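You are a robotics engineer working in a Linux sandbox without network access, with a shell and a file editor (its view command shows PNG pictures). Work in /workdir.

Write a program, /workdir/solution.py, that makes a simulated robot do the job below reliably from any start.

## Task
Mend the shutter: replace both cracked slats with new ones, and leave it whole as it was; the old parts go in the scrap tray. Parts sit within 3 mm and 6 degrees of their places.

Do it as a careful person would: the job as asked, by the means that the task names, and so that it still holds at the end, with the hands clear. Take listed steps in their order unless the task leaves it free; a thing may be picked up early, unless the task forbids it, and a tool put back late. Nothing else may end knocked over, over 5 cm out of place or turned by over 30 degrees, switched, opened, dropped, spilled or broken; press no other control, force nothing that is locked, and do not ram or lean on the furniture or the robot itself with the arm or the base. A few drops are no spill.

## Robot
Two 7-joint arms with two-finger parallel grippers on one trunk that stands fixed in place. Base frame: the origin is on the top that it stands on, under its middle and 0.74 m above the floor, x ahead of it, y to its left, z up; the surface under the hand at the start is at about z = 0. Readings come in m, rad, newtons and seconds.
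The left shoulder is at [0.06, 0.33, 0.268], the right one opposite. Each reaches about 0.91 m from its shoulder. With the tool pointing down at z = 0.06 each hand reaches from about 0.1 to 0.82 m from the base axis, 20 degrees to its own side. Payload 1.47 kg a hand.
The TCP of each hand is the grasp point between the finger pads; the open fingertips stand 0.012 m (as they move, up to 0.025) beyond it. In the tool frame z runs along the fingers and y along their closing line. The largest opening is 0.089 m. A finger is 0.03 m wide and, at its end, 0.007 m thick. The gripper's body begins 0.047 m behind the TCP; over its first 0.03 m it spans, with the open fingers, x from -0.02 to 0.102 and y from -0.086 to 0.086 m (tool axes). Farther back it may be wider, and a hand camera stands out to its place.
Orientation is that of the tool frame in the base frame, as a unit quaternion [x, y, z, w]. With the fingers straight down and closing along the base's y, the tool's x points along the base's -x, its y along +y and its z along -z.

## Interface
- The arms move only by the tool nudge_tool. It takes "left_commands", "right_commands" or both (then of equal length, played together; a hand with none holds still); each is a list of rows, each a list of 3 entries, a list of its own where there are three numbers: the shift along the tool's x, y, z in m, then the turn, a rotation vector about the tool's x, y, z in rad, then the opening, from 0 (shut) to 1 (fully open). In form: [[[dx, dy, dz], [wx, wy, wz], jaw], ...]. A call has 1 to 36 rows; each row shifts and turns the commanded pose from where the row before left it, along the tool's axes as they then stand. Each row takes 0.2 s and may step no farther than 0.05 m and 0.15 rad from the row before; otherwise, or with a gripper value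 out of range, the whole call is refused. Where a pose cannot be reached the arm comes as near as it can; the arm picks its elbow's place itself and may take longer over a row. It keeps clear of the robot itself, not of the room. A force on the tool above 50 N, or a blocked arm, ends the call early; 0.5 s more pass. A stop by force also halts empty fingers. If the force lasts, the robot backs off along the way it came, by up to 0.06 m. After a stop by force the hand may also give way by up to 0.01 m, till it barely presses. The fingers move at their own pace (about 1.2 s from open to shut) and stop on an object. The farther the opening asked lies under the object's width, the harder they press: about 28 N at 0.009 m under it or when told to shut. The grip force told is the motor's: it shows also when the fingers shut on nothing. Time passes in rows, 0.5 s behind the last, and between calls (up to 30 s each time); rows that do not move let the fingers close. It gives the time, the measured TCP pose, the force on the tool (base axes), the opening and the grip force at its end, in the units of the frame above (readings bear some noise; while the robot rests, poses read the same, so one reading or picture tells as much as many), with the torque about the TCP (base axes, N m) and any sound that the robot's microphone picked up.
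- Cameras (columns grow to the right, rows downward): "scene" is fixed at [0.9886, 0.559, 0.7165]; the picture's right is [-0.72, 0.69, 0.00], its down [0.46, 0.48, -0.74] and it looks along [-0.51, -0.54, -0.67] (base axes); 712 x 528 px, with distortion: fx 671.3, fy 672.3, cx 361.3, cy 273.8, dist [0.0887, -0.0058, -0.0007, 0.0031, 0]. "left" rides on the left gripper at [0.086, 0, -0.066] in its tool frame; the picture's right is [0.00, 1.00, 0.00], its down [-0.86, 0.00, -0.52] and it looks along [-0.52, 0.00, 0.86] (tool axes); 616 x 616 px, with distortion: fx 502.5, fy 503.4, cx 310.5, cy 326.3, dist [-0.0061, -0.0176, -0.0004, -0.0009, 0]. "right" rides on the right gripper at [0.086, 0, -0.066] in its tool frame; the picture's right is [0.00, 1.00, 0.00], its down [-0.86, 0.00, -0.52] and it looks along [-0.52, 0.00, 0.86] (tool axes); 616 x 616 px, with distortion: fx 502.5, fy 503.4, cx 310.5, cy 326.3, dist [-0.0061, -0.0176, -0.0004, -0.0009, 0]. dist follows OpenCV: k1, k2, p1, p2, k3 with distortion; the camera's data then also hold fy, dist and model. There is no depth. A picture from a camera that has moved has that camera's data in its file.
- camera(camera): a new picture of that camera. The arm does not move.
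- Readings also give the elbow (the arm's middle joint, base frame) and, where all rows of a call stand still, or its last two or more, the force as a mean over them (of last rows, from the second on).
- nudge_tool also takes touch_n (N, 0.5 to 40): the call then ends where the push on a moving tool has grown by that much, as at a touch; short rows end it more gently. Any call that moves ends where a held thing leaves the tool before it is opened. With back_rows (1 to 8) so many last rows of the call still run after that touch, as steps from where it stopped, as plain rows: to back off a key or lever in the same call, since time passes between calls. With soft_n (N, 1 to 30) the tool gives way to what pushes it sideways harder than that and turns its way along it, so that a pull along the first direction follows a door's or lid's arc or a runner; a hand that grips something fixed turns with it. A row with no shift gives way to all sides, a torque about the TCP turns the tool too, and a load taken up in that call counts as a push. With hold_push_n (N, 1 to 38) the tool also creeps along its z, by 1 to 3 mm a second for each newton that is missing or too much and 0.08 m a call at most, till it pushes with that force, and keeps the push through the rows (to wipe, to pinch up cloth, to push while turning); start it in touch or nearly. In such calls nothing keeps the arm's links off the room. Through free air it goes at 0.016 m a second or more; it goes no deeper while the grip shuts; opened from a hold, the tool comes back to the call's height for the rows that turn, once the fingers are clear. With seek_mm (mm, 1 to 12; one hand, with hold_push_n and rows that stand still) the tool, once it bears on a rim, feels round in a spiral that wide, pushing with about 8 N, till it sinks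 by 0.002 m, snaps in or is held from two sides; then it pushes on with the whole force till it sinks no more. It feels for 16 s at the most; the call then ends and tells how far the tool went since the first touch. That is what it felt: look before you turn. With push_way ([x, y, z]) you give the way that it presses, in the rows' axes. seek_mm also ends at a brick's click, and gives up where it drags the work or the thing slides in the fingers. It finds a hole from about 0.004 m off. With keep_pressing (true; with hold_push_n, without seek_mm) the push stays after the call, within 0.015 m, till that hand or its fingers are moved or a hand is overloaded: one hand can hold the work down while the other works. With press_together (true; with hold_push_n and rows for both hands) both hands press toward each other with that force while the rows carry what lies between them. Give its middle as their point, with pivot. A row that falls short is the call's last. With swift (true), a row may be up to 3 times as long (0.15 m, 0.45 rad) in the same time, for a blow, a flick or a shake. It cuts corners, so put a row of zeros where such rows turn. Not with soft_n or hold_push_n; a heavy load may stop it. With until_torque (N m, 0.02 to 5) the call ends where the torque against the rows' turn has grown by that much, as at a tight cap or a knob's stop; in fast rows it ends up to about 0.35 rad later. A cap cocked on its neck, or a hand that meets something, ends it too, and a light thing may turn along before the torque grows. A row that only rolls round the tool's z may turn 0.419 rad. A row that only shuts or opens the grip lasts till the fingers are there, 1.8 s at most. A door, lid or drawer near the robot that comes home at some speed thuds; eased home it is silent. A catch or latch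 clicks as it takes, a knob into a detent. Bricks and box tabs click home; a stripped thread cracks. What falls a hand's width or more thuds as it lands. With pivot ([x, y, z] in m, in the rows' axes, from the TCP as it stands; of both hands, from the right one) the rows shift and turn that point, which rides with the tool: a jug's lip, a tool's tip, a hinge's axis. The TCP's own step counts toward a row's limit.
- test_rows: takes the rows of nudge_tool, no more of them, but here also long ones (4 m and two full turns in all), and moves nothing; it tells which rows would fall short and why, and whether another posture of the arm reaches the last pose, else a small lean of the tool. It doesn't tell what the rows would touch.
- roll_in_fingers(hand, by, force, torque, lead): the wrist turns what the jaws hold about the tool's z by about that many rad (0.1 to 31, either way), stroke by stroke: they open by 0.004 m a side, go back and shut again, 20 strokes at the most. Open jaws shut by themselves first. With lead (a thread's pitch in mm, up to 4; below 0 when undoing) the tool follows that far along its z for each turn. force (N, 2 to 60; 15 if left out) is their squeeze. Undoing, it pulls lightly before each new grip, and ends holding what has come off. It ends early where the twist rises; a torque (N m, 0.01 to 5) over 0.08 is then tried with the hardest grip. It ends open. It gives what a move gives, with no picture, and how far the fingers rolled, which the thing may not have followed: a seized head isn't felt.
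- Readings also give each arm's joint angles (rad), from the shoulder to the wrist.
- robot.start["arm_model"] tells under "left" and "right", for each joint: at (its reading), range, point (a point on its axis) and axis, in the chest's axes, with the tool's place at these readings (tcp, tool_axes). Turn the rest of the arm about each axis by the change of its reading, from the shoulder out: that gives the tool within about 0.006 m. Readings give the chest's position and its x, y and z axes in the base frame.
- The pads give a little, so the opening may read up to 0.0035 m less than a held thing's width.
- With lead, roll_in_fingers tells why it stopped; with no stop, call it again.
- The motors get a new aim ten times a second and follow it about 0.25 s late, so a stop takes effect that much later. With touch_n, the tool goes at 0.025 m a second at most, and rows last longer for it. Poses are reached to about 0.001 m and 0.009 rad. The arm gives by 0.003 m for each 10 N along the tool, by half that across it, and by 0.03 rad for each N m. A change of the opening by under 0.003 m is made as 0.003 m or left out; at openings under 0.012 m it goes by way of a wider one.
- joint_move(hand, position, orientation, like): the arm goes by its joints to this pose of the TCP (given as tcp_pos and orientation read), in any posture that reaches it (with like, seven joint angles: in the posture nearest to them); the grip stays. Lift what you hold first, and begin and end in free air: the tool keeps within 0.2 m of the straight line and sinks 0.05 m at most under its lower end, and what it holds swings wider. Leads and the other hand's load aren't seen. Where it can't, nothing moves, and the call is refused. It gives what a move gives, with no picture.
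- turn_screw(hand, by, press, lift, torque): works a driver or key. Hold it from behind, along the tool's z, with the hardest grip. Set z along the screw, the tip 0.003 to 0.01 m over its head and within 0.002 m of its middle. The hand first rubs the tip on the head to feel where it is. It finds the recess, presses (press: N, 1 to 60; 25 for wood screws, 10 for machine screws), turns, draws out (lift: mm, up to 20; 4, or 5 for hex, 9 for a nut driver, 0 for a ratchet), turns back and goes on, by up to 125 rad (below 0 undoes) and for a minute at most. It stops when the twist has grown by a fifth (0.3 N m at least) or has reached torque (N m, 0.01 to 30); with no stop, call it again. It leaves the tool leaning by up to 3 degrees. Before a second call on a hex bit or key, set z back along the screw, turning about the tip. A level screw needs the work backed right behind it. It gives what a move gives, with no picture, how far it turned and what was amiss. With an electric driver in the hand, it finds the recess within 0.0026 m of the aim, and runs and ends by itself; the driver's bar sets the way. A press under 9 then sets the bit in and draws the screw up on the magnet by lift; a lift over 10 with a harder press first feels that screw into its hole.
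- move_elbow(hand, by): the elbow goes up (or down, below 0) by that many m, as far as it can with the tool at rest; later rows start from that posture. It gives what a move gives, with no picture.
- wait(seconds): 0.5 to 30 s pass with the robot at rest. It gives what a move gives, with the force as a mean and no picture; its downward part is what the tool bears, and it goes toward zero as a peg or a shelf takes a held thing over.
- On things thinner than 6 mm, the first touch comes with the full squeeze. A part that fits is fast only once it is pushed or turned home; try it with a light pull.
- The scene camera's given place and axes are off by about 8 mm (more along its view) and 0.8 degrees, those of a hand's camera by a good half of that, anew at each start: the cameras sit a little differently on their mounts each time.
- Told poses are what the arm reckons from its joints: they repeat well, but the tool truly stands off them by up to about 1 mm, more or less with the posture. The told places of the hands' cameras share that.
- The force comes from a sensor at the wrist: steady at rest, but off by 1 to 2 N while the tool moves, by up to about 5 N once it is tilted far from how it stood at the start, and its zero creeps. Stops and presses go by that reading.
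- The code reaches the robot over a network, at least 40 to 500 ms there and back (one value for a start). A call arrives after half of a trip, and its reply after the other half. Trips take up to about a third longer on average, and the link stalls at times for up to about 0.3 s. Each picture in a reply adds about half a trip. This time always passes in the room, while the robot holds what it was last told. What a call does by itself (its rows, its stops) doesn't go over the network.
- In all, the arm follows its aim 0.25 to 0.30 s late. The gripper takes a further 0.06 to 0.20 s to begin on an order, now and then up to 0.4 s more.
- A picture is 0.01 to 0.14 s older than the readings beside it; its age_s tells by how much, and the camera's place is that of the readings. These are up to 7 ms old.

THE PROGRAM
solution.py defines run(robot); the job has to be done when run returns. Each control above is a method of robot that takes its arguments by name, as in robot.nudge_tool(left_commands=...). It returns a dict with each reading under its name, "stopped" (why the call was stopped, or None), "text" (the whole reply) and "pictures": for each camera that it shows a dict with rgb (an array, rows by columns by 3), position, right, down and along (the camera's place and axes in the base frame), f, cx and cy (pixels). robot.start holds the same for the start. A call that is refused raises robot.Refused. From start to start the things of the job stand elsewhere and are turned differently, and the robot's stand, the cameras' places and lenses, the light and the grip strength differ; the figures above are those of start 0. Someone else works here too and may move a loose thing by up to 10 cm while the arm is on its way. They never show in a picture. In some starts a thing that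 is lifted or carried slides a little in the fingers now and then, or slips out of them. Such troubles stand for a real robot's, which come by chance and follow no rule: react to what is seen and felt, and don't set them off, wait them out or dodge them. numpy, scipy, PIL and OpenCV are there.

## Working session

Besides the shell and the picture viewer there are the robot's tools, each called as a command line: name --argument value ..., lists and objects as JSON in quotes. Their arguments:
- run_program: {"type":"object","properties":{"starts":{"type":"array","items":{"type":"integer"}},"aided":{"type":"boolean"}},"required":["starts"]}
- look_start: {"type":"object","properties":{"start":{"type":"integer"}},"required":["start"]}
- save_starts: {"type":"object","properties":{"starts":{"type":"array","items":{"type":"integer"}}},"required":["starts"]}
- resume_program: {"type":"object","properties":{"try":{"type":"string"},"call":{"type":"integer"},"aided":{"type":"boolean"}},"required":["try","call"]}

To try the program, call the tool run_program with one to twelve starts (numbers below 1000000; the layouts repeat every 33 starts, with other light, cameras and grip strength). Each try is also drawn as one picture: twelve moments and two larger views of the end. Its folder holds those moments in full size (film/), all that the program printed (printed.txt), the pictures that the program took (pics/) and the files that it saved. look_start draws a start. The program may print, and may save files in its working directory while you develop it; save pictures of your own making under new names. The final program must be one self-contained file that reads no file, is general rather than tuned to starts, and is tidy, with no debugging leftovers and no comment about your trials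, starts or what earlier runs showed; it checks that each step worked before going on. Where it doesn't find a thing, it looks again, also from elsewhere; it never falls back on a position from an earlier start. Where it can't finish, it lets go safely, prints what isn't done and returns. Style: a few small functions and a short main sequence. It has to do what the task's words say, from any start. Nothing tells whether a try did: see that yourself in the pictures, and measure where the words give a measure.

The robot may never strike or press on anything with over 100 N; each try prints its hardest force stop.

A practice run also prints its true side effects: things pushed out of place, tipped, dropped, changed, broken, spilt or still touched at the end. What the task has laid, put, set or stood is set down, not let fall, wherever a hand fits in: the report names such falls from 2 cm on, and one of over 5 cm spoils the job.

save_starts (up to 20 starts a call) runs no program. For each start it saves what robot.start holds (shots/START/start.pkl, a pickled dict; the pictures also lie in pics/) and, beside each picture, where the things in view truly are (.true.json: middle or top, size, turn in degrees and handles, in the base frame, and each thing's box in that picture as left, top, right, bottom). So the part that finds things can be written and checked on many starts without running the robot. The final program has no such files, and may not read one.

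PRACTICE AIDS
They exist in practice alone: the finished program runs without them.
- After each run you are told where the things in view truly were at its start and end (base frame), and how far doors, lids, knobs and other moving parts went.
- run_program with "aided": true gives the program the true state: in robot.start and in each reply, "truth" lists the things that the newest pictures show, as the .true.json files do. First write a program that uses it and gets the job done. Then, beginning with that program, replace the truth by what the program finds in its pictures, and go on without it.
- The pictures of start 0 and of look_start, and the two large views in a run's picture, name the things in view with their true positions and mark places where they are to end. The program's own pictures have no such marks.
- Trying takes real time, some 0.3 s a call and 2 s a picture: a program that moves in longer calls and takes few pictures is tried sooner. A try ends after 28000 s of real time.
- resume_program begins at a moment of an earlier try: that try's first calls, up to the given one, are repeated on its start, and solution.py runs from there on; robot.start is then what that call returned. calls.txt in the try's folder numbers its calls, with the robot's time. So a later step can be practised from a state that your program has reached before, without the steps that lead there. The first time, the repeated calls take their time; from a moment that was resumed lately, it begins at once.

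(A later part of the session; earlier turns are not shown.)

```bash
cd /workdir && sed -n 760,1100p solution.py
```

```text
        self.arm.jaws(OPEN)
        self.arm.rise(0.2)
        self.arm.unwind(self.over(0.03, 0.07, 0.3))
        self.arm.go(self.over(*OVERVIEWS[0]))
        view = self.arm.look()
        self.sight_shutter(view)
        check(not any(marred(view, self.shutter @ seat) for seat in SLAT_SEATS), "a slat does not look sound")

    def sight_shutter(self, view, sides=(1, -1)):
        covered = [side for side in sides if self.strips[side].state == "seated"]
        outline = shutter_outline(covered, set(sides) - set(covered))
        pose, quality = fit([view], outline, [self.shutter], (0.004, 0.004, 0.001, 0.002, 0.002, 0.015),
                            reaches=(16, 8, 3))
        check(quality > 0.5, "the shutter is not where it was")
        self.set_shutter(pose)

    def find_tray(self, views):
        """Updates the place of the tray and of what lies in it; gives the share of its outline that fits."""
        guesses = [self.tray, match(views, TRAY_LOOK, self.tray, 0.12, range(-40, 41, 2), 0.003)[0]]
        pose, quality = fit(views, tray_outline, guesses, (0.01, 0.01, 0.001, 0.002, 0.002, 0.1), tone="red")
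        if quality > 0.35:
            for part in self.parts:
                if part.state == "scrapped":
                    part.pose = levelled(pose) @ inv(self.tray) @ part.pose
            self.tray = levelled(pose)
        return quality

    def sight_tray(self):
        """Looks at the tray, from farther off if need be; gives the view."""
        for height in (0.1, 0.17, 0.24):
            self.arm.go(self.tray @ place(-0.01, 0.03 + 0.7 * height, height, roll=145))
            view = self.arm.look()
            if self.find_tray([view]) > 0.5:
                return view
        raise Trouble("the scrap tray is not to be seen")

    def sight_gripped(self, part, view, guess):
        """The pose of a part between the fingers of either hand, where it may have slid."""
        upright = abs(guess[2, 2]) > 0.7
        slack = (0.004, 0.001, 0.004, 0.01, 0.05, 0.01) if upright else (0.004, 0.003, 0.001, 0.03, 0.03, 0.03)
        pose, quality = fit([view], part.outline, [guess @ place(x) for x in (0, 0.008, -0.008, 0.016, -0.016)], slack)
        check(quality > 0.5, "the part is not to be seen in the fingers")
        return pose

    def sight_held(self, part, view):
        part.held = inv(self.sight_gripped(part, view, self.arm.pose @ inv(part.held))) @ self.arm.pose

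    def sight_lying(self, part, view):
        """Looks for the part where it was left, and searches for it if it is not there."""
        upward = np.abs(part.pose[2, :3]) > 0.7
        slack = np.r_[np.where(upward, 0.001, 0.01), 0.03, np.where(upward[1:], 0.05, 0.003)]
        pose, quality = fit([view], part.outline, [part.pose], slack)
        if quality > 0.75:
            part.pose, part.state = pose, "found"
        else:
            self.search(part)

    def scan(self, part, guess):
        """Searches round a guessed pose from several sides; gives the best pose and its score."""
        x, y, _ = apply(inv(self.shutter), guess[:3, 3])
        views = self.arm.look_at(self.shutter @ place(np.clip(x, -0.06, 0.1), np.clip(y, -0.3, 0.36)))
        check(views, "the hand's camera cannot get there")
        if y < -0.14:
            self.find_tray(views)
        board = (self.shutter @ SEARCH_AREA[0], SEARCH_AREA[1])
        cracked = [(slat.pose, slat.size) for slat in self.slats if slat.cracked and slat is not part]
        news = [view.news(board, self.whites(part), cracked) for view in views]
        pose, score = hunt(views, news, self.obstacles(part, GROOVED), part, levelled(guess))
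        return pose, score

    def search(self, part):
        """Looks round the part's last place, then all over the board, until a find is clear or has been confirmed."""
        nearby = [self.shutter @ place(0, y) @ inv(self.shutter) @ part.pose for y in (0, -0.12, 0.12)]
        part.state, finds = "lost", []
        for guess in nearby + [self.shutter @ place(0.02, y) for y in (-0.25, -0.08, 0.1, 0.28)]:
            finds.append(self.scan(part, guess))
            pose, score = finds[-1]
            if score > 0.9 and norm(pose[:2, 3] - guess[:2, 3]) < 0.06:
                break
            if score > 0.06:
                finds.append(self.scan(part, pose))
                again, second = finds[-1]
                if second > 0.9 or score + second > 0.36 and apart(pose, facing(again, pose)) < 0.025:
                    break
        pose, score = max(finds, key=lambda find: find[1])
        check(score > 0.12, "the part is not to be found")
        part.pose, part.state = pose, "found"
        if part.seat is not None:
            seat = self.shutter @ part.seat
            if apart(seat, facing(pose, seat)) < 0.005:
                part.pose, part.state = seat, "seated"

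    # Handling.

    def fetch(self, part):
        """Takes a part in the left hand, from wherever it is, and lifts it clear of the work."""
        if part.state == "lying":
            self.arm.width = part.size[1] + 0.016
            self.arm.go(raised(levelled(part.pose) @ part.grasp, 0.13))
            self.sight_lying(part, self.arm.look())
        if part.state == "seated":
            self.pull(part)
        if part.state == "found":
            self.arm.pick(part, self.obstacles(part), self.heading())
        self.arm.lift(part)
        self.park_helper()

    def pull(self, part):
        """Draws a part out of its seat; for a strip, the right hand holds the frame down."""
        arm, helper = self.arm, self.helper
        arm.width = part.size[1] + 0.016
        arm.go(part.pose @ raised(type(part).grasp, 0.065))
        self.sight_shutter(arm.look())
        if isinstance(part, Strip):
            helper.width = 0
            helper.go(self.over(0, -0.148, 0.2, 180))
            helper.go(self.over(0, -0.148, 0.082, 180))
            helper.move(self.over(0, -0.148, 0.06, 180), 0.004, touch_n=4)
            helper.back(-0.006, 0.002)
        arm.go(part.pose @ raised(part.grasp, 0.03), within=0.0015)
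        arm.move(part.pose @ part.grasp, 0.005, touch_n=5)
        arm.close_on(part)
        part.snapped = False
        arm.back(0.012, 0.002)

    def park_helper(self):
        if apart(self.helper.pose, PARK) > 0.02:
            if self.helper.holding:
                self.helper.let_go()
            self.helper.back(0.08)
            self.helper.rise(0.2)
            self.helper.unwind(PARK)

    def regrasp(self, part):
        """The right hand takes the part by its end and turns it upright; the left one takes it again."""
        arm, helper = self.arm, self.helper
        meeting = place(*self.shutter[:2, 3], 0.14, yaw=90)
        arm.go(meeting @ place(part.held[0, 3], 0, 0.02, roll=180))
        self.sight_held(part, arm.look())
        part.pose = facing(arm.pose @ inv(part.held), meeting @ place(roll=60))
        end = place(0.008 - part.size[0] / 2, roll=180, pitch=90)
        helper.width = part.size[1] + 0.03
        helper.go(part.pose @ end @ place(z=-0.08))
        helper.move(part.pose @ end, 0.005, touch_n=4)
        helper.grip(part.size[1])
        part.state = "lost"
        arm.jaws(arm.opening + 0.02)
        arm.back(0.07)
        helper.go(meeting @ end)
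        part.pose, arm.width = helper.pose @ inv(end), part.size[1] + 0.025
        arm.go(part.pose @ raised(part.grasp, 0.05))
        part.pose = self.sight_gripped(part, arm.look(), part.pose)
        arm.move(part.pose @ part.grasp, 0.005, touch_n=4)
        arm.close_on(part)
        helper.jaws(part.size[1] + 0.03)
        self.park_helper()

    def square_up(self, slat):
        """Presses the held slat's edge onto the frame's rail, so that it lies level in the fingers."""
        x, rest = slat.held[0, 3], FRAME_Z + slat.size[2] / 2
        self.arm.go(self.over(x, 0.147, rest + 0.06))
        self.arm.move(self.over(x, 0.147, rest + 0.005), 0.003, touch_n=12)
        slat.held = place(x, 0, apply(inv(self.shutter), self.arm.pose[:3, 3])[2] - rest, roll=180)
        self.arm.back(0.03)

    def line_up(self, part, peep, sides):
        """Holds the part near its seat and measures both in one picture; gives the seat's pose."""
        self.arm.go(self.shutter @ part.seat @ peep @ part.held)
        view = self.arm.look()
        self.sight_shutter(view, sides)
        self.sight_held(part, view)
        return self.shutter @ part.seat

    def sink(self, part, seat, step, force, leeway):
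        """Lowers the held part into its seat and lets it go there; tells whether it went in."""
        self.arm.move(seat @ place(z=-0.004) @ part.held, step, touch_n=force)
        if (inv(seat) @ self.arm.pose @ inv(part.held))[2, 3] > leeway:
            return False
        self.arm.jaws(part.size[1] + 0.013)
        part.pose, part.state = self.shutter @ part.seat, "seated"
        return True

    def slot_in(self, slat):
        """Enters the slat's far end into its groove, moves it up to the groove's bottom and swings the near end in."""
        seat = self.line_up(slat, place(-0.008, 0, 0.06), (1, -1))
        corner = place(*slat.size / 2 * (1, 0, -1))
        for x, z, pitch in ((-0.0018, 0.046, 4), (-0.0018, 0.032, 4), (0.0013, 0.031, 4), (0.0013, 0.027, 0)):
            tool = seat @ place(x, 0, z) @ corner @ place(pitch=pitch) @ inv(corner) @ slat.held
            if z > 0.04:
                self.arm.go(tool, within=0.001)
            else:
                self.arm.move(tool, 0.002, touch_n=8)
        if not self.sink(slat, seat, 0.004, 8, 0.007):
            self.arm.go(seat @ place(z=0.07) @ slat.held, 0.008)
            raise Trouble("the slat does not enter its grooves")

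    def peg_on(self, strip, side):
        """Sets the strip's holes on the pegs; where they miss, measures again and aims a little aside."""
        for aside in [(0, 0)] * 2 + RANDOM.normal(0, 0.0006, (3, 2)).tolist():
            seat = self.line_up(strip, place(0, 0.04 * side, 0.02), (side,)) @ place(*aside)
            self.arm.go(seat @ place(z=0.02) @ strip.held)
            self.arm.go(seat @ place(z=0.013) @ strip.held, within=0.0006)
            if self.sink(strip, seat, 0.0013, 5, 0.004):
                return
            self.arm.go(seat @ place(z=0.02) @ strip.held, 0.01)
        raise Trouble("the strip does not go on its pegs")

    def press(self, part, *forces):
        """Presses a seated part home with the shut fingertips; gives how far it then stands out."""
        arm, top = self.arm, levelled(self.shutter) @ part.seat @ place(z=part.size[2] / 2 + tips(0), roll=180)
        arm.back(0.035)
        arm.jaws(0)
        arm.go(top @ place(z=-0.014), within=0.0015)
        arm.move(top @ place(z=0.006), 0.002, touch_n=4)
        proud = -apply(inv(top), arm.pose[:3, 3])[2]
        for force in forces:
            arm.send(np.zeros((7, 6)), hold_push_n=force)
        arm.back(0.04)
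        return proud

    # The steps of the job.

    def fetch_upright(self, part):
        self.fetch(part)
        if not part.upright():
            self.regrasp(part)

    def remove_strip(self, strip, side):
        self.fetch_upright(strip)
        spot = self.shutter @ STRIP_SPOTS[side]
        self.arm.go(raised(spot @ strip.held, CARRY_Z - BOARD_Z))
        self.sight_held(strip, self.arm.look())
        self.arm.put_down(strip, spot)

    def in_tray(self, slat):
        ends = apply(inv(self.tray) @ slat.pose, [(x * slat.size[0] / 2, 0, 0) for x in (1, -1)])
        return slat.state == "found" and (np.abs(ends) < (0.107, 0.052, 0.035)).all()

    def lay_in_tray(self, slat, spot):
        flat = self.tray @ spot
        leaning = flat @ place(0, 0.0015, -0.018, roll=55) @ place(z=0.018)
        slat.arm.put_down(slat, leaning if slat.upright() else flat)
        slat.pose = flat

    def scrap_slat(self, slat, spot):
        """The left hand lays an old slat in the tray; the right one does so if it has fallen on that side."""
        if not self.in_tray(slat):
            if slat.state == "found" and apply(inv(self.shutter), slat.pose[:3, 3])[1] < -0.04:
                self.arm.go(self.over(0.03, 0.2, 0.25))
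                self.helper.go(self.over(0.03, -0.3, 0.2, 45))
                self.helper.pick(slat, self.obstacles(slat), self.heading())
                self.helper.lift(slat)
            else:
                self.fetch_upright(slat)
                self.sight_held(slat, self.sight_tray())
            self.lay_in_tray(slat, spot)
            self.park_helper()
            self.sight_lying(slat, self.sight_tray())
            check(self.in_tray(slat), "the old slat is not in the tray")
        slat.state = "scrapped"

    def fit_slat(self, slat, seat):
        slat.seat = seat
        if slat.state != "seated":
            self.fetch_upright(slat)
            if slat.tries:
                self.square_up(slat)
            self.slot_in(slat)
        if not any(-0.005 < self.press(slat, *forces) < 0.002 for forces in ((), (10,), ())):
            slat.state = "lost"
            raise Trouble("the new slat is not down in its grooves")

    def fit_strip(self, strip, side):
        if strip.state == "held":
            self.remove_strip(strip, side)
        self.fetch_upright(strip)
        self.peg_on(strip, side)
        self.arm.heard = ""
        for force in (28, 34, 38):
            self.press(strip, force / 2, force)
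            strip.snapped = "snap" in self.arm.heard
            if strip.snapped:
                return
        raise Trouble("the strip did not snap home")

    def insist(self, step, part, *arguments):
        """Runs a step on a part. After trouble, finds the part again and starts over."""
        for part.tries in range(12):
            try:
                if part.tries:
                    self.recover(part)
                return step(part, *arguments)
            except (Trouble, self.robot.Refused) as trouble:
                print(f"Trouble in {step.__name__}: {trouble}.")
        raise Trouble(f"{step.__name__} keeps failing")

    def recover(self, part):
        """Frees the hands, unless the left one still holds the part, and finds the part again."""
        if part.state == "held" and self.arm.holding:
            return self.park_helper()
        if part.state == "held":
            part.pose = part.arm.pose @ inv(part.held)
        self.free_hands()
        if part.state != "seated":
            self.search(part)

    def free_hands(self):
        if not self.arm.holding:
            self.arm.let_go()
        self.park_helper()
        if self.arm.holding:
            self.arm.let_go()

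    def undone(self):
        counts = {"old slats to scrap": 2 - sum(slat.state == "scrapped" for slat in self.slats),
                  "new slats to fit": sum(slat.state != "seated" for slat in self.spares),
                  "cover strips to snap on": sum(not strip.snapped for strip in self.strips.values())}
        return ", ".join(f"{count} {work}" for work, count in counts.items() if count) or "the final check"


def mend(job):
    cracked = job.survey()
    for side, strip in job.strips.items():
        job.insist(job.remove_strip, strip, side)
    for old, new, spot in zip(cracked, job.spares, TRAY_SPOTS):
        job.insist(job.scrap_slat, old, spot)
        job.insist(job.fit_slat, new, old.seat)
    for side in (-1, 1):
        job.insist(job.fit_strip, job.strips[side], side)
    job.inspect()


def run(robot):
    job = Job(robot)
    try:
        mend(job)
        print("Done: both cracked slats are replaced and lie in the scrap tray, and the cover strips are back on.")
    except (Trouble, robot.Refused) as why:
        with contextlib.suppress(Trouble, robot.Refused):
            job.free_hands()
        print(f"Not done: {job.undone()}; {why}.")
```

View /workdir/runs/023_start110/film.png

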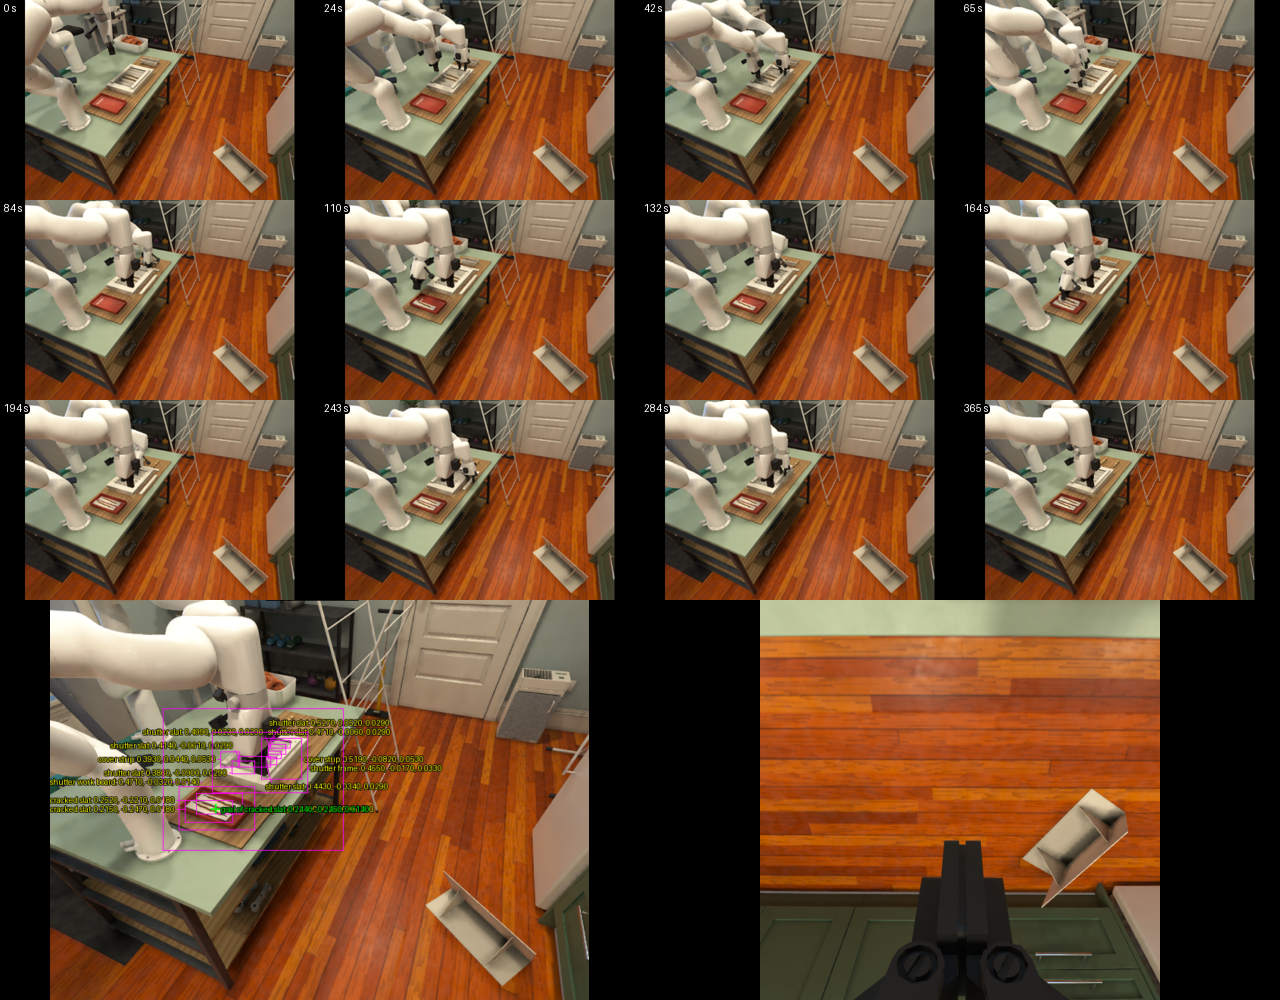

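```bash
cd /workdir && ls runs/023_start110 runs/023_start110/pics | head -80; sed -n 150,240p runs/023_start110/calls.txt | cut -c1-260
```

```text
runs/023_start110:
calls.txt
film
film.png
pics
printed.txt
solution.py

runs/023_start110/pics:
000_left.json
000_left.png
000_right.json
000_right.png
000_scene.json
000_scene.png
005_left.json
005_left.png
008_left.json
008_left.png
010_left.json
010_left.png
013_left.json
013_left.png
015_left.json
015_left.png
035_left.json
035_left.png
044_left.json
044_left.png
062_left.json
062_left.png
071_left.json
071_left.png
079_left.json
079_left.png
088_left.json
088_left.png
090_left.json
090_left.png
099_left.json
099_left.png
115_left.json
115_left.png
124_left.json
124_left.png
132_left.json
132_left.png
134_left.json
134_left.png
142_left.json
142_left.png
158_left.json
158_left.png
166_left.json
166_left.png
184_left.json
184_left.png
192_left.json
192_left.png
199_left.json
199_left.png
205_left.json
205_left.png
215_left.json
215_left.png
224_left.json
224_left.png
235_left.json
235_left.png
243_left.json
243_left.png
246_left.json
246_left.png
248_left.json
248_left.png
250_left.json
250_left.png
258_left.json
258_left.png
275_left.json
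150 234.7 s nudge_tool
151 235.9 s nudge_tool
152 238.2 s nudge_tool
153 238.3 s camera
154 239.6 s nudge_tool
155 240.8 s nudge_tool
156 242.9 s nudge_tool
157 244.3 s nudge_tool
158 247.4 s nudge_tool
159 248.6 s nudge_tool
160 248.7 s camera
161 250.2 s nudge_tool
162 251.0 s nudge_tool
163 253.7 s nudge_tool
164 254.7 s nudge_tool
165 255.8 s nudge_tool
166 255.9 s camera
167 257.4 s nudge_tool
168 258.2 s nudge_tool
169 260.4 s nudge_tool
170 261.4 s nudge_tool
171 262.4 s nudge_tool
172 262.6 s camera
173 264.1 s nudge_tool
174 265.0 s nudge_tool
175 265.9 s nudge_tool
176 266.7 s nudge_tool
177 267.5 s nudge_tool
178 269.6 s nudge_tool
179 270.7 s nudge_tool
180 271.7 s nudge_tool
181 271.8 s camera
182 273.2 s nudge_tool
183 274.2 s nudge_tool
184 275.0 s nudge_tool
185 275.9 s nudge_tool
186 276.7 s nudge_tool
187 279.0 s nudge_tool
188 280.0 s nudge_tool
189 281.1 s nudge_tool
190 281.2 s camera
191 282.7 s nudge_tool
192 283.6 s nudge_tool
193 284.4 s nudge_tool
194 285.3 s nudge_tool
195 286.1 s nudge_tool
196 288.1 s nudge_tool
197 289.2 s nudge_tool
198 290.0 s nudge_tool
199 291.2 s nudge_tool
200 291.3 s camera
201 292.6 s nudge_tool
202 295.5 s nudge_tool
203 296.5 s nudge_tool
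204 297.6 s nudge_tool
205 299.0 s nudge_tool
206 300.4 s nudge_tool
207 300.5 s camera
208 302.4 s nudge_tool
209 304.8 s joint_move
210 304.9 s camera
211 306.4 s joint_move
212 306.5 s camera
213 307.8 s joint_move
214 307.9 s camera
215 328.0 s nudge_tool
216 329.2 s nudge_tool
217 331.3 s nudge_tool
218 332.7 s nudge_tool
219 335.8 s nudge_tool
220 337.2 s nudge_tool
221 337.4 s camera
222 338.8 s nudge_tool
223 339.6 s nudge_tool
224 342.7 s nudge_tool
225 343.9 s nudge_tool
226 345.0 s nudge_tool
227 346.4 s nudge_tool
228 347.5 s nudge_tool
229 349.9 s nudge_tool
230 352.1 s nudge_tool
231 354.1 s nudge_tool
232 355.2 s nudge_tool
233 357.2 s nudge_tool
234 358.6 s nudge_tool
235 361.4 s joint_move
236 364.4 s nudge_tool
237 364.5 s camera
```

run_program --starts '[101,102,103,104,105,106,107,108,109,111,112,113]'

```text
start 101: the program ran to its end; ended at 371 s after 219 calls; force stops 0; side effects: none; picture: runs/024_start101/film.png
truly, at the start (base frame, m): shutter slat middle [0.485, -0.09, 0.03], turned 90.0 degrees; shutter slat middle [0.485, -0.05, 0.03], turned 90.0 degrees; shutter slat middle [0.495, 0.28, 0.032], turned -174.0 degrees; shutter slat middle [0.495, 0.34, 0.032], turned -174.0 degrees; shutter slat middle [0.485, 0.07, 0.03], turned 90.0 degrees; shutter slat middle [0.485, 0.11, 0.03], turned 90.0 degrees; cover strip middle [0.574, 0.01, 0.053], turned 90.0 degrees; cover strip middle [0.396, 0.01, 0.053], turned 90.0 degrees; cracked slat middle [0.485, -0.01, 0.03], turned 90.0 degrees; cracked slat middle [0.485, 0.03, 0.03], turned 90.0 degrees; scrap tray top [0.495, -0.3, 0.014], turned 90.0 degrees; scrap tray middle [0.495, -0.3, 0.023], turned 90.0 degrees; shutter leaflet middle [0.188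, 0.057, 0.133], turned 89.0 degrees; shutter frame middle [0.483, 0.01, 0.033], turned 90.0 degrees; shutter work board middle [0.505, 0.01, 0.014], turned 90.0 degrees
truly, at the end (base frame, m): shutter slat middle [0.486, -0.091, 0.029], turned 90.0 degrees; shutter slat middle [0.486, -0.051, 0.029], turned 90.0 degrees; shutter slat middle [0.486, 0.029, 0.029], turned 90.0 degrees; shutter slat middle [0.486, -0.011, 0.029], turned 90.0 degrees; shutter slat middle [0.486, 0.069, 0.029], turned 90.0 degrees; shutter slat middle [0.486, 0.109, 0.029], turned 90.0 degrees; cover strip middle [0.575, 0.009, 0.053], turned 90.0 degrees; cover strip middle [0.397, 0.009, 0.053], turned 90.0 degrees; cracked slat middle [0.487, -0.319, 0.018], turned 90.0 degrees; cracked slat middle [0.477, -0.279, 0.018], turned 90.0 degrees; scrap tray top [0.497, -0.301, 0.014], turned 90.0 degrees; shutter frame middle [0.483, 0.009, 0.033], turned 90.0 degrees; shutter work board middle [0.505, 0.01, 0.014], turned 90.0 degrees; scrap tray middle [0.497, -0.301, 0.023], turned 90.0 degrees; shutter leaflet middle [0.213, 0.068, 0.133], turned 82.0 degrees
Trouble in scrap_slat: the old slat is not in the tray.
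Done: both cracked slats are replaced and lie in the scrap tray, and the cover strips are back on.

start 102: the program ran to its end; ended at 325 s after 181 calls; force stops 0; side effects: none; picture: runs/024_start102/film.png
truly, at the start (base frame, m): shutter slat middle [0.485, -0.09, 0.03], turned 90.0 degrees; shutter slat middle [0.485, -0.05, 0.03], turned 90.0 degrees; shutter slat middle [0.495, 0.28, 0.032], turned -174.0 degrees; shutter slat middle [0.495, 0.34, 0.032], turned -174.0 degrees; shutter slat middle [0.485, 0.07, 0.03], turned 90.0 degrees; shutter slat middle [0.485, 0.11, 0.03], turned 90.0 degrees; cover strip middle [0.574, 0.01, 0.053], turned 90.0 degrees; cover strip middle [0.396, 0.01, 0.053], turned 90.0 degrees; cracked slat middle [0.485, -0.01, 0.03], turned 90.0 degrees; cracked slat middle [0.485, 0.03, 0.03], turned 90.0 degrees; scrap tray top [0.495, -0.3, 0.014], turned 90.0 degrees; shutter leaflet middle [0.211, 0.037, 0.133], turned 88.0 degrees; shutter frame middle [0.483, 0.01, 0.033], turned 90.0 degrees; shutter work board middle [0.505, 0.01, 0.014], turned 90.0 degrees; scrap tray middle [0.495, -0.3, 0.023], turned 90.0 degrees
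truly, at the end (base frame, m): shutter slat middle [0.486, -0.091, 0.029], turned 90.0 degrees; shutter slat middle [0.486, -0.051, 0.029], turned 90.0 degrees; shutter slat middle [0.486, 0.029, 0.029], turned 90.0 degrees; shutter slat middle [0.485, -0.011, 0.029], turned 90.0 degrees; shutter slat middle [0.486, 0.069, 0.029], turned 90.0 degrees; shutter slat middle [0.486, 0.109, 0.029], turned 90.0 degrees; cover strip middle [0.575, 0.009, 0.053], turned 90.0 degrees; cover strip middle [0.397, 0.009, 0.053], turned 90.0 degrees; cracked slat middle [0.477, -0.324, 0.018], turned 89.0 degrees; cracked slat middle [0.478, -0.278, 0.018], turned 89.0 degrees; scrap tray top [0.497, -0.301, 0.014], turned 90.0 degrees; shutter frame middle [0.484, 0.009, 0.033], turned 90.0 degrees; shutter work board middle [0.505, 0.01, 0.014], turned 90.0 degrees; shutter leaflet middle [0.211, 0.037, 0.133], turned 88.0 degrees; scrap tray middle [0.497, -0.301, 0.023], turned 90.0 degrees
Done: both cracked slats are replaced and lie in the scrap tray, and the cover strips are back on.

start 103: the program ran to its end; ended at 448 s after 218 calls; force stops 0; side effects: none; picture: runs/024_start103/film.png
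truly, at the start (base frame, m): shutter slat middle [0.485, -0.09, 0.03], turned 90.0 degrees; shutter slat middle [0.485, -0.05, 0.03], turned 90.0 degrees; shutter slat middle [0.495, 0.28, 0.032], turned -174.0 degrees; shutter slat middle [0.495, 0.34, 0.032], turned -174.0 degrees; shutter slat middle [0.485, 0.07, 0.03], turned 90.0 degrees; shutter slat middle [0.485, 0.11, 0.03], turned 90.0 degrees; cover strip middle [0.574, 0.01, 0.053], turned 90.0 degrees; cover strip middle [0.396, 0.01, 0.053], turned 90.0 degrees; cracked slat middle [0.485, -0.01, 0.03], turned 90.0 degrees; cracked slat middle [0.485, 0.03, 0.03], turned 90.0 degrees; scrap tray top [0.495, -0.3, 0.014], turned 90.0 degrees; scrap tray middle [0.495, -0.3, 0.023], turned 90.0 degrees; shutter leaflet middle [0.189, 0.014, 0.133], turned 84.0 degrees; shutter frame middle [0.483, 0.01, 0.033], turned 90.0 degrees; shutter work board middle [0.505, 0.01, 0.014], turned 90.0 degrees
truly, at the end (base frame, m): shutter slat middle [0.486, -0.091, 0.029], turned 90.0 degrees; shutter slat middle [0.486, -0.051, 0.029], turned 90.0 degrees; shutter slat middle [0.487, 0.029, 0.029], turned 90.0 degrees; shutter slat middle [0.487, -0.011, 0.029], turned 90.0 degrees; shutter slat middle [0.486, 0.069, 0.029], turned 90.0 degrees; shutter slat middle [0.486, 0.109, 0.029], turned 90.0 degrees; cover strip middle [0.575, 0.009, 0.053], turned 90.0 degrees; cover strip middle [0.397, 0.009, 0.053], turned 90.0 degrees; cracked slat middle [0.478, -0.321, 0.018], turned 90.0 degrees; cracked slat middle [0.485, -0.277, 0.018], turned 89.0 degrees; scrap tray top [0.496, -0.301, 0.014], turned 90.0 degrees; shutter frame middle [0.484, 0.009, 0.033], turned 90.0 degrees; shutter work board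 middle [0.505, 0.01, 0.014], turned 90.0 degrees; scrap tray middle [0.496, -0.301, 0.023], turned 90.0 degrees; shutter leaflet middle [0.189, 0.014, 0.133], turned 84.0 degrees
Trouble in fit_strip: the fingers met something.
Trouble in fit_strip: the fingers have no room round the part.
Done: both cracked slats are replaced and lie in the scrap tray, and the cover strips are back on.

start 104: the program ran to its end; ended at 284 s after 178 calls; force stops 0; side effects: none; picture: runs/024_start104/film.png
truly, at the start (base frame, m): shutter slat middle [0.485, -0.04, 0.03], turned 90.0 degrees; shutter slat middle [0.485, 0.0, 0.03], turned 90.0 degrees; shutter slat middle [0.495, 0.33, 0.032], turned -174.0 degrees; shutter slat middle [0.495, 0.39, 0.032], turned -174.0 degrees; shutter slat middle [0.485, 0.12, 0.03], turned 90.0 degrees; shutter slat middle [0.485, 0.16, 0.03], turned 90.0 degrees; cover strip middle [0.574, 0.06, 0.053], turned 90.0 degrees; cover strip middle [0.396, 0.06, 0.053], turned 90.0 degrees; cracked slat middle [0.485, 0.04, 0.03], turned 90.0 degrees; cracked slat middle [0.485, 0.08, 0.03], turned 90.0 degrees; scrap tray top [0.495, -0.25, 0.014], turned 90.0 degrees; shutter frame middle [0.483, 0.06, 0.033], turned 90.0 degrees; shutter work board middle [0.505, 0.06, 0.014], turned 90.0 degrees; scrap tray middle [0.495, -0.25, 0.023], turned 90.0 degrees; shutter leaflet middle [0.195, 0.045, 0.133], turned 86.0 degrees
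truly, at the end (base frame, m): shutter slat middle [0.486, -0.04, 0.029], turned 90.0 degrees; shutter slat middle [0.486, 0.0, 0.029], turned 90.0 degrees; shutter slat middle [0.486, 0.08, 0.029], turned 90.0 degrees; shutter slat middle [0.486, 0.04, 0.029], turned 90.0 degrees; shutter slat middle [0.486, 0.12, 0.029], turned 90.0 degrees; shutter slat middle [0.486, 0.16, 0.029], turned 90.0 degrees; cover strip middle [0.575, 0.06, 0.053], turned 90.0 degrees; cover strip middle [0.397, 0.06, 0.053], turned 90.0 degrees; cracked slat middle [0.484, -0.274, 0.018], turned 90.0 degrees; cracked slat middle [0.486, -0.227, 0.018], turned 88.0 degrees; scrap tray top [0.496, -0.251, 0.014], turned 90.0 degrees; shutter frame middle [0.484, 0.06, 0.033], turned 90.0 degrees; shutter work board middle [0.505, 0.06, 0.014], turned 90.0 degrees; shutter leaflet middle [0.195, 0.045, 0.133], turned 86.0 degrees; scrap tray middle [0.496, -0.251, 0.023], turned 90.0 degrees
Done: both cracked slats are replaced and lie in the scrap tray, and the cover strips are back on.

start 105: the program ran to its end; ended at 433 s after 236 calls; force stops 0; side effects: none; picture: runs/024_start105/film.png
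truly, at the start (base frame, m): shutter slat middle [0.485, -0.04, 0.03], turned 90.0 degrees; shutter slat middle [0.485, 0.0, 0.03], turned 90.0 degrees; shutter slat middle [0.495, 0.33, 0.032], turned -174.0 degrees; shutter slat middle [0.495, 0.39, 0.032], turned -174.0 degrees; shutter slat middle [0.485, 0.12, 0.03], turned 90.0 degrees; shutter slat middle [0.485, 0.16, 0.03], turned 90.0 degrees; cover strip middle [0.574, 0.06, 0.053], turned 90.0 degrees; cover strip middle [0.396, 0.06, 0.053], turned 90.0 degrees; cracked slat middle [0.485, 0.04, 0.03], turned 90.0 degrees; cracked slat middle [0.485, 0.08, 0.03], turned 90.0 degrees; scrap tray top [0.495, -0.25, 0.014], turned 90.0 degrees; shutter leaflet middle [0.229, -0.023, 0.133], turned 90.0 degrees; scrap tray middle [0.495, -0.25, 0.023], turned 90.0 degrees; shutter frame middle [0.483, 0.06, 0.033], turned 90.0 degrees; shutter work board middle [0.505, 0.06, 0.014], turned 90.0 degrees
truly, at the end (base frame, m): shutter slat middle [0.486, -0.04, 0.029], turned 90.0 degrees; shutter slat middle [0.486, 0.0, 0.029], turned 90.0 degrees; shutter slat middle [0.487, 0.08, 0.029], turned 90.0 degrees; shutter slat middle [0.486, 0.04, 0.029], turned 90.0 degrees; shutter slat middle [0.486, 0.12, 0.029], turned 90.0 degrees; shutter slat middle [0.486, 0.16, 0.029], turned 90.0 degrees; cover strip middle [0.575, 0.06, 0.053], turned 90.0 degrees; cover strip middle [0.397, 0.06, 0.053], turned 90.0 degrees; cracked slat middle [0.485, -0.276, 0.018], turned 90.0 degrees; cracked slat middle [0.491, -0.237, 0.018], turned 92.0 degrees; scrap tray top [0.496, -0.256, 0.014], turned 91.0 degrees; shutter frame middle [0.484, 0.06, 0.033], turned 90.0 degrees; shutter work board middle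 [0.505, 0.06, 0.014], turned 90.0 degrees; shutter leaflet middle [0.229, -0.023, 0.133], turned 90.0 degrees; scrap tray middle [0.496, -0.256, 0.023], turned 91.0 degrees
Trouble in scrap_slat: the old slat is not in the tray.
Trouble in scrap_slat: the fingers have no room round the part.
Trouble in fit_strip: the part slipped out of the fingers.
Done: both cracked slats are replaced and lie in the scrap tray, and the cover strips are back on.

start 106: the program ran to its end; ended at 321 s after 188 calls; force stops 0; side effects: none; picture: runs/024_start106/film.png
truly, at the start (base frame, m): shutter slat middle [0.485, -0.04, 0.03], turned 90.0 degrees; shutter slat middle [0.485, 0.0, 0.03], turned 90.0 degrees; shutter slat middle [0.495, 0.33, 0.032], turned -174.0 degrees; shutter slat middle [0.495, 0.39, 0.032], turned -174.0 degrees; shutter slat middle [0.485, 0.12, 0.03], turned 90.0 degrees; shutter slat middle [0.485, 0.16, 0.03], turned 90.0 degrees; cover strip middle [0.574, 0.06, 0.053], turned 90.0 degrees; cover strip middle [0.396, 0.06, 0.053], turned 90.0 degrees; cracked slat middle [0.485, 0.04, 0.03], turned 90.0 degrees; cracked slat middle [0.485, 0.08, 0.03], turned 90.0 degrees; scrap tray top [0.495, -0.25, 0.014], turned 90.0 degrees; shutter leaflet middle [0.216, 0.054, 0.133], turned 87.0 degrees; shutter frame middle [0.483, 0.06, 0.033], turned 90.0 degrees; scrap tray middle [0.495, -0.25, 0.023], turned 90.0 degrees; shutter work board middle [0.505, 0.06, 0.014], turned 90.0 degrees
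truly, at the end (base frame, m): shutter slat middle [0.486, -0.04, 0.029], turned 90.0 degrees; shutter slat middle [0.486, 0.0, 0.029], turned 90.0 degrees; shutter slat middle [0.487, 0.08, 0.029], turned 90.0 degrees; shutter slat middle [0.486, 0.04, 0.029], turned 90.0 degrees; shutter slat middle [0.486, 0.12, 0.029], turned 90.0 degrees; shutter slat middle [0.486, 0.16, 0.029], turned 90.0 degrees; cover strip middle [0.575, 0.06, 0.053], turned 90.0 degrees; cover strip middle [0.397, 0.06, 0.053], turned 90.0 degrees; cracked slat middle [0.485, -0.275, 0.018], turned 90.0 degrees; cracked slat middle [0.478, -0.23, 0.018], turned 89.0 degrees; scrap tray top [0.496, -0.251, 0.014], turned 90.0 degrees; shutter frame middle [0.484, 0.06, 0.033], turned 90.0 degrees; shutter work board middle [0.505, 0.06, 0.014], turned 90.0 degrees; shutter leaflet middle [0.216, 0.054, 0.133], turned 87.0 degrees; scrap tray middle [0.496, -0.251, 0.023], turned 90.0 degrees
Done: both cracked slats are replaced and lie in the scrap tray, and the cover strips are back on.

start 107: the program ran to its end; ended at 321 s after 199 calls; force stops 0; side effects: none; picture: runs/024_start107/film.png
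truly, at the start (base frame, m): shutter slat middle [0.485, -0.04, 0.03], turned 90.0 degrees; shutter slat middle [0.485, 0.0, 0.03], turned 90.0 degrees; shutter slat middle [0.495, 0.33, 0.032], turned -174.0 degrees; shutter slat middle [0.495, 0.39, 0.032], turned -174.0 degrees; shutter slat middle [0.485, 0.12, 0.03], turned 90.0 degrees; shutter slat middle [0.485, 0.16, 0.03], turned 90.0 degrees; cover strip middle [0.574, 0.06, 0.053], turned 90.0 degrees; cover strip middle [0.396, 0.06, 0.053], turned 90.0 degrees; cracked slat middle [0.485, 0.04, 0.03], turned 90.0 degrees; cracked slat middle [0.485, 0.08, 0.03], turned 90.0 degrees; scrap tray top [0.495, -0.25, 0.014], turned 90.0 degrees; scrap tray middle [0.495, -0.25, 0.023], turned 90.0 degrees; shutter leaflet middle [0.22, -0.042, 0.133], turned 89.0 degrees; shutter frame middle [0.483, 0.06, 0.033], turned 90.0 degrees; shutter work board middle [0.505, 0.06, 0.014], turned 90.0 degrees
truly, at the end (base frame, m): shutter slat middle [0.486, -0.04, 0.029], turned 90.0 degrees; shutter slat middle [0.486, 0.0, 0.029], turned 90.0 degrees; shutter slat middle [0.487, 0.08, 0.029], turned 90.0 degrees; shutter slat middle [0.487, 0.04, 0.029], turned 90.0 degrees; shutter slat middle [0.486, 0.12, 0.029], turned 90.0 degrees; shutter slat middle [0.486, 0.16, 0.029], turned 90.0 degrees; cover strip middle [0.575, 0.06, 0.053], turned 90.0 degrees; cover strip middle [0.397, 0.06, 0.053], turned 90.0 degrees; cracked slat middle [0.485, -0.273, 0.018], turned 89.0 degrees; cracked slat middle [0.487, -0.229, 0.018], turned 89.0 degrees; scrap tray top [0.496, -0.252, 0.014], turned 90.0 degrees; shutter frame middle [0.484, 0.06, 0.033], turned 90.0 degrees; shutter work board middle [0.505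, 0.06, 0.014], turned 90.0 degrees; shutter leaflet middle [0.22, -0.042, 0.133], turned 89.0 degrees; scrap tray middle [0.496, -0.252, 0.023], turned 90.0 degrees
Trouble in fit_slat: the slat does not enter its grooves.
Done: both cracked slats are replaced and lie in the scrap tray, and the cover strips are back on.

start 108: the program ran to its end; ended at 346 s after 210 calls; force stops 0; side effects: none; picture: runs/024_start108/film.png
truly, at the start (base frame, m): shutter slat middle [0.385, -0.018, 0.03], turned 45.0 degrees; shutter slat middle [0.414, 0.011, 0.03], turned 45.0 degrees; shutter slat middle [0.654, 0.237, 0.032], turned 141.0 degrees; shutter slat middle [0.696, 0.279, 0.032], turned 141.0 degrees; shutter slat middle [0.499, 0.096, 0.03], turned 45.0 degrees; shutter slat middle [0.527, 0.124, 0.03], turned 45.0 degrees; cover strip middle [0.519, -0.01, 0.053], turned 45.0 degrees; cover strip middle [0.393, 0.116, 0.053], turned 45.0 degrees; cracked slat middle [0.442, 0.039, 0.03], turned 45.0 degrees; cracked slat middle [0.47, 0.067, 0.03], turned 45.0 degrees; scrap tray top [0.244, -0.173, 0.014], turned 45.0 degrees; shutter leaflet middle [0.299, 0.32, 0.133], turned 51.0 degrees; shutter frame middle [0.454, 0.055, 0.033], turned 45.0 degrees; shutter work board middle [0.47, 0.039, 0.014], turned 45.0 degrees
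truly, at the end (base frame, m): shutter slat middle [0.385, -0.019, 0.029], turned 45.0 degrees; shutter slat middle [0.414, 0.009, 0.029], turned 45.0 degrees; shutter slat middle [0.47, 0.066, 0.029], turned 45.0 degrees; shutter slat middle [0.441, 0.038, 0.029], turned 45.0 degrees; shutter slat middle [0.498, 0.094, 0.029], turned 45.0 degrees; shutter slat middle [0.527, 0.123, 0.029], turned 45.0 degrees; cover strip middle [0.519, -0.011, 0.053], turned 45.0 degrees; cover strip middle [0.393, 0.115, 0.053], turned 45.0 degrees; cracked slat middle [0.226, -0.188, 0.018], turned 44.0 degrees; cracked slat middle [0.251, -0.152, 0.018], turned 45.0 degrees; scrap tray top [0.245, -0.175, 0.014], turned 45.0 degrees; shutter frame middle [0.454, 0.054, 0.033], turned 45.0 degrees; shutter work board middle [0.47, 0.039, 0.014], turned 45.0 degrees; scrap tray middle [0.245, -0.175, 0.023], turned 45.0 degrees; shutter leaflet middle [0.299, 0.32, 0.133], turned 51.0 degrees
Trouble in fit_slat: the part is caught.
Done: both cracked slats are replaced and lie in the scrap tray, and the cover strips are back on.

start 109: the program ran to its end; ended at 277 s after 188 calls; force stops 0; side effects: none; picture: runs/024_start109/film.png
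truly, at the start (base frame, m): shutter slat middle [0.485, 0.06, 0.03], turned 90.0 degrees; shutter slat middle [0.485, 0.1, 0.03], turned 90.0 degrees; shutter slat middle [0.495, 0.43, 0.032], turned -174.0 degrees; shutter slat middle [0.495, 0.49, 0.032], turned -174.0 degrees; shutter slat middle [0.485, 0.22, 0.03], turned 90.0 degrees; shutter slat middle [0.485, 0.26, 0.03], turned 90.0 degrees; cover strip middle [0.574, 0.16, 0.053], turned 90.0 degrees; cover strip middle [0.396, 0.16, 0.053], turned 90.0 degrees; cracked slat middle [0.485, 0.14, 0.03], turned 90.0 degrees; cracked slat middle [0.485, 0.18, 0.03], turned 90.0 degrees; scrap tray top [0.495, -0.15, 0.014], turned 90.0 degrees; scrap tray middle [0.495, -0.15, 0.023], turned 90.0 degrees; shutter frame middle [0.483, 0.16, 0.033], turned 90.0 degrees; shutter work board middle [0.505, 0.16, 0.014], turned 90.0 degrees; shutter leaflet middle [0.203, 0.052, 0.133], turned 85.0 degrees
truly, at the end (base frame, m): shutter slat middle [0.486, 0.06, 0.029], turned 90.0 degrees; shutter slat middle [0.486, 0.1, 0.029], turned 90.0 degrees; shutter slat middle [0.486, 0.18, 0.029], turned 90.0 degrees; shutter slat middle [0.486, 0.14, 0.029], turned 90.0 degrees; shutter slat middle [0.486, 0.22, 0.029], turned 90.0 degrees; shutter slat middle [0.486, 0.26, 0.029], turned 90.0 degrees; cover strip middle [0.575, 0.16, 0.053], turned 90.0 degrees; cover strip middle [0.397, 0.16, 0.053], turned 90.0 degrees; cracked slat middle [0.478, -0.174, 0.018], turned 89.0 degrees; cracked slat middle [0.477, -0.127, 0.018], turned 90.0 degrees; scrap tray top [0.495, -0.151, 0.014], turned 90.0 degrees; shutter frame middle [0.484, 0.16, 0.033], turned 90.0 degrees; shutter work board middle [0.505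, 0.16, 0.014], turned 90.0 degrees; shutter leaflet middle [0.203, 0.052, 0.133], turned 85.0 degrees; scrap tray middle [0.495, -0.151, 0.023], turned 90.0 degrees
Done: both cracked slats are replaced and lie in the scrap tray, and the cover strips are back on.

start 111: the program ran to its end; ended at 346 s after 228 calls; force stops 0; side effects: none; picture: runs/024_start111/film.png
truly, at the start (base frame, m): shutter slat middle [0.485, -0.04, 0.03], turned 90.0 degrees; shutter slat middle [0.485, 0.0, 0.03], turned 90.0 degrees; shutter slat middle [0.495, 0.33, 0.032], turned -174.0 degrees; shutter slat middle [0.495, 0.39, 0.032], turned -174.0 degrees; shutter slat middle [0.485, 0.12, 0.03], turned 90.0 degrees; shutter slat middle [0.485, 0.16, 0.03], turned 90.0 degrees; cover strip middle [0.574, 0.06, 0.053], turned 90.0 degrees; cover strip middle [0.396, 0.06, 0.053], turned 90.0 degrees; cracked slat middle [0.485, 0.04, 0.03], turned 90.0 degrees; cracked slat middle [0.485, 0.08, 0.03], turned 90.0 degrees; scrap tray top [0.495, -0.25, 0.014], turned 90.0 degrees; shutter leaflet middle [0.18, 0.043, 0.133], turned 91.0 degrees; shutter frame middle [0.483, 0.06, 0.033], turned 90.0 degrees; shutter work board middle [0.505, 0.06, 0.014], turned 90.0 degrees; scrap tray middle [0.495, -0.25, 0.023], turned 90.0 degrees
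truly, at the end (base frame, m): shutter slat middle [0.486, -0.041, 0.029], turned 90.0 degrees; shutter slat middle [0.486, -0.001, 0.029], turned 90.0 degrees; shutter slat middle [0.486, 0.079, 0.029], turned 90.0 degrees; shutter slat middle [0.485, 0.039, 0.029], turned 90.0 degrees; shutter slat middle [0.486, 0.119, 0.029], turned 90.0 degrees; shutter slat middle [0.486, 0.159, 0.029], turned 90.0 degrees; cover strip middle [0.575, 0.059, 0.053], turned 90.0 degrees; cover strip middle [0.397, 0.06, 0.053], turned 90.0 degrees; cracked slat middle [0.486, -0.271, 0.018], turned 89.0 degrees; cracked slat middle [0.485, -0.227, 0.018], turned 89.0 degrees; scrap tray top [0.496, -0.251, 0.014], turned 90.0 degrees; shutter frame middle [0.484, 0.059, 0.033], turned 90.0 degrees; shutter work board middle [0.505, 0.06, 0.014], turned 90.0 degrees; scrap tray middle [0.496, -0.251, 0.023], turned 90.0 degrees; shutter leaflet middle [0.18, 0.043, 0.133], turned 91.0 degrees
Trouble in fit_strip: the part is not to be seen in the fingers.
Done: both cracked slats are replaced and lie in the scrap tray, and the cover strips are back on.

start 112: the program ran to its end; ended at 324 s after 185 calls; force stops 0; side effects: none; picture: runs/024_start112/film.png
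truly, at the start (base frame, m): shutter slat middle [0.485, -0.04, 0.03], turned 90.0 degrees; shutter slat middle [0.485, 0.0, 0.03], turned 90.0 degrees; shutter slat middle [0.495, 0.33, 0.032], turned -174.0 degrees; shutter slat middle [0.495, 0.39, 0.032], turned -174.0 degrees; shutter slat middle [0.485, 0.12, 0.03], turned 90.0 degrees; shutter slat middle [0.485, 0.16, 0.03], turned 90.0 degrees; cover strip middle [0.574, 0.06, 0.053], turned 90.0 degrees; cover strip middle [0.396, 0.06, 0.053], turned 90.0 degrees; cracked slat middle [0.485, 0.04, 0.03], turned 90.0 degrees; cracked slat middle [0.485, 0.08, 0.03], turned 90.0 degrees; scrap tray top [0.495, -0.25, 0.014], turned 90.0 degrees; shutter frame middle [0.483, 0.06, 0.033], turned 90.0 degrees; shutter work board middle [0.505, 0.06, 0.014], turned 90.0 degrees; shutter leaflet middle [0.211, 0.048, 0.133], turned 92.0 degrees; scrap tray middle [0.495, -0.25, 0.023], turned 90.0 degrees
truly, at the end (base frame, m): shutter slat middle [0.486, -0.041, 0.029], turned 90.0 degrees; shutter slat middle [0.486, -0.001, 0.029], turned 90.0 degrees; shutter slat middle [0.487, 0.079, 0.029], turned 90.0 degrees; shutter slat middle [0.487, 0.039, 0.029], turned 90.0 degrees; shutter slat middle [0.486, 0.119, 0.029], turned 90.0 degrees; shutter slat middle [0.486, 0.159, 0.029], turned 90.0 degrees; cover strip middle [0.575, 0.059, 0.053], turned 90.0 degrees; cover strip middle [0.397, 0.059, 0.053], turned 90.0 degrees; cracked slat middle [0.488, -0.274, 0.018], turned 90.0 degrees; cracked slat middle [0.479, -0.228, 0.018], turned 89.0 degrees; scrap tray top [0.496, -0.252, 0.014], turned 90.0 degrees; shutter frame middle [0.484, 0.059, 0.033], turned 90.0 degrees; shutter work board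 middle [0.505, 0.06, 0.014], turned 90.0 degrees; shutter leaflet middle [0.211, 0.048, 0.133], turned 92.0 degrees; scrap tray middle [0.496, -0.252, 0.023], turned 90.0 degrees
Done: both cracked slats are replaced and lie in the scrap tray, and the cover strips are back on.

start 113: the program ran to its end; ended at 288 s after 175 calls; force stops 0; side effects: none; picture: runs/024_start113/film.png
truly, at the start (base frame, m): shutter slat middle [0.485, -0.04, 0.03], turned 90.0 degrees; shutter slat middle [0.485, 0.0, 0.03], turned 90.0 degrees; shutter slat middle [0.495, 0.33, 0.032], turned -174.0 degrees; shutter slat middle [0.495, 0.39, 0.032], turned -174.0 degrees; shutter slat middle [0.485, 0.12, 0.03], turned 90.0 degrees; shutter slat middle [0.485, 0.16, 0.03], turned 90.0 degrees; cover strip middle [0.574, 0.06, 0.053], turned 90.0 degrees; cover strip middle [0.396, 0.06, 0.053], turned 90.0 degrees; cracked slat middle [0.485, 0.04, 0.03], turned 90.0 degrees; cracked slat middle [0.485, 0.08, 0.03], turned 90.0 degrees; scrap tray top [0.495, -0.25, 0.014], turned 90.0 degrees; shutter frame middle [0.483, 0.06, 0.033], turned 90.0 degrees; shutter work board middle [0.505, 0.06, 0.014], turned 90.0 degrees; shutter leaflet middle [0.19, -0.042, 0.133], turned 96.0 degrees; scrap tray middle [0.495, -0.25, 0.023], turned 90.0 degrees
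truly, at the end (base frame, m): shutter slat middle [0.486, -0.041, 0.029], turned 90.0 degrees; shutter slat middle [0.486, -0.001, 0.029], turned 90.0 degrees; shutter slat middle [0.487, 0.079, 0.029], turned 90.0 degrees; shutter slat middle [0.487, 0.039, 0.029], turned 90.0 degrees; shutter slat middle [0.486, 0.119, 0.029], turned 90.0 degrees; shutter slat middle [0.486, 0.159, 0.029], turned 90.0 degrees; cover strip middle [0.575, 0.059, 0.053], turned 90.0 degrees; cover strip middle [0.397, 0.059, 0.053], turned 90.0 degrees; cracked slat middle [0.478, -0.275, 0.018], turned 90.0 degrees; cracked slat middle [0.484, -0.226, 0.018], turned 90.0 degrees; scrap tray top [0.496, -0.251, 0.014], turned 90.0 degrees; shutter frame middle [0.484, 0.059, 0.033], turned 90.0 degrees; shutter work board middle [0.505, 0.06, 0.014], turned 90.0 degrees; shutter leaflet middle [0.19, -0.042, 0.133], turned 96.0 degrees; scrap tray middle [0.496, -0.251, 0.023], turned 90.0 degrees
Done: both cracked slats are replaced and lie in the scrap tray, and the cover strips are back on.
```

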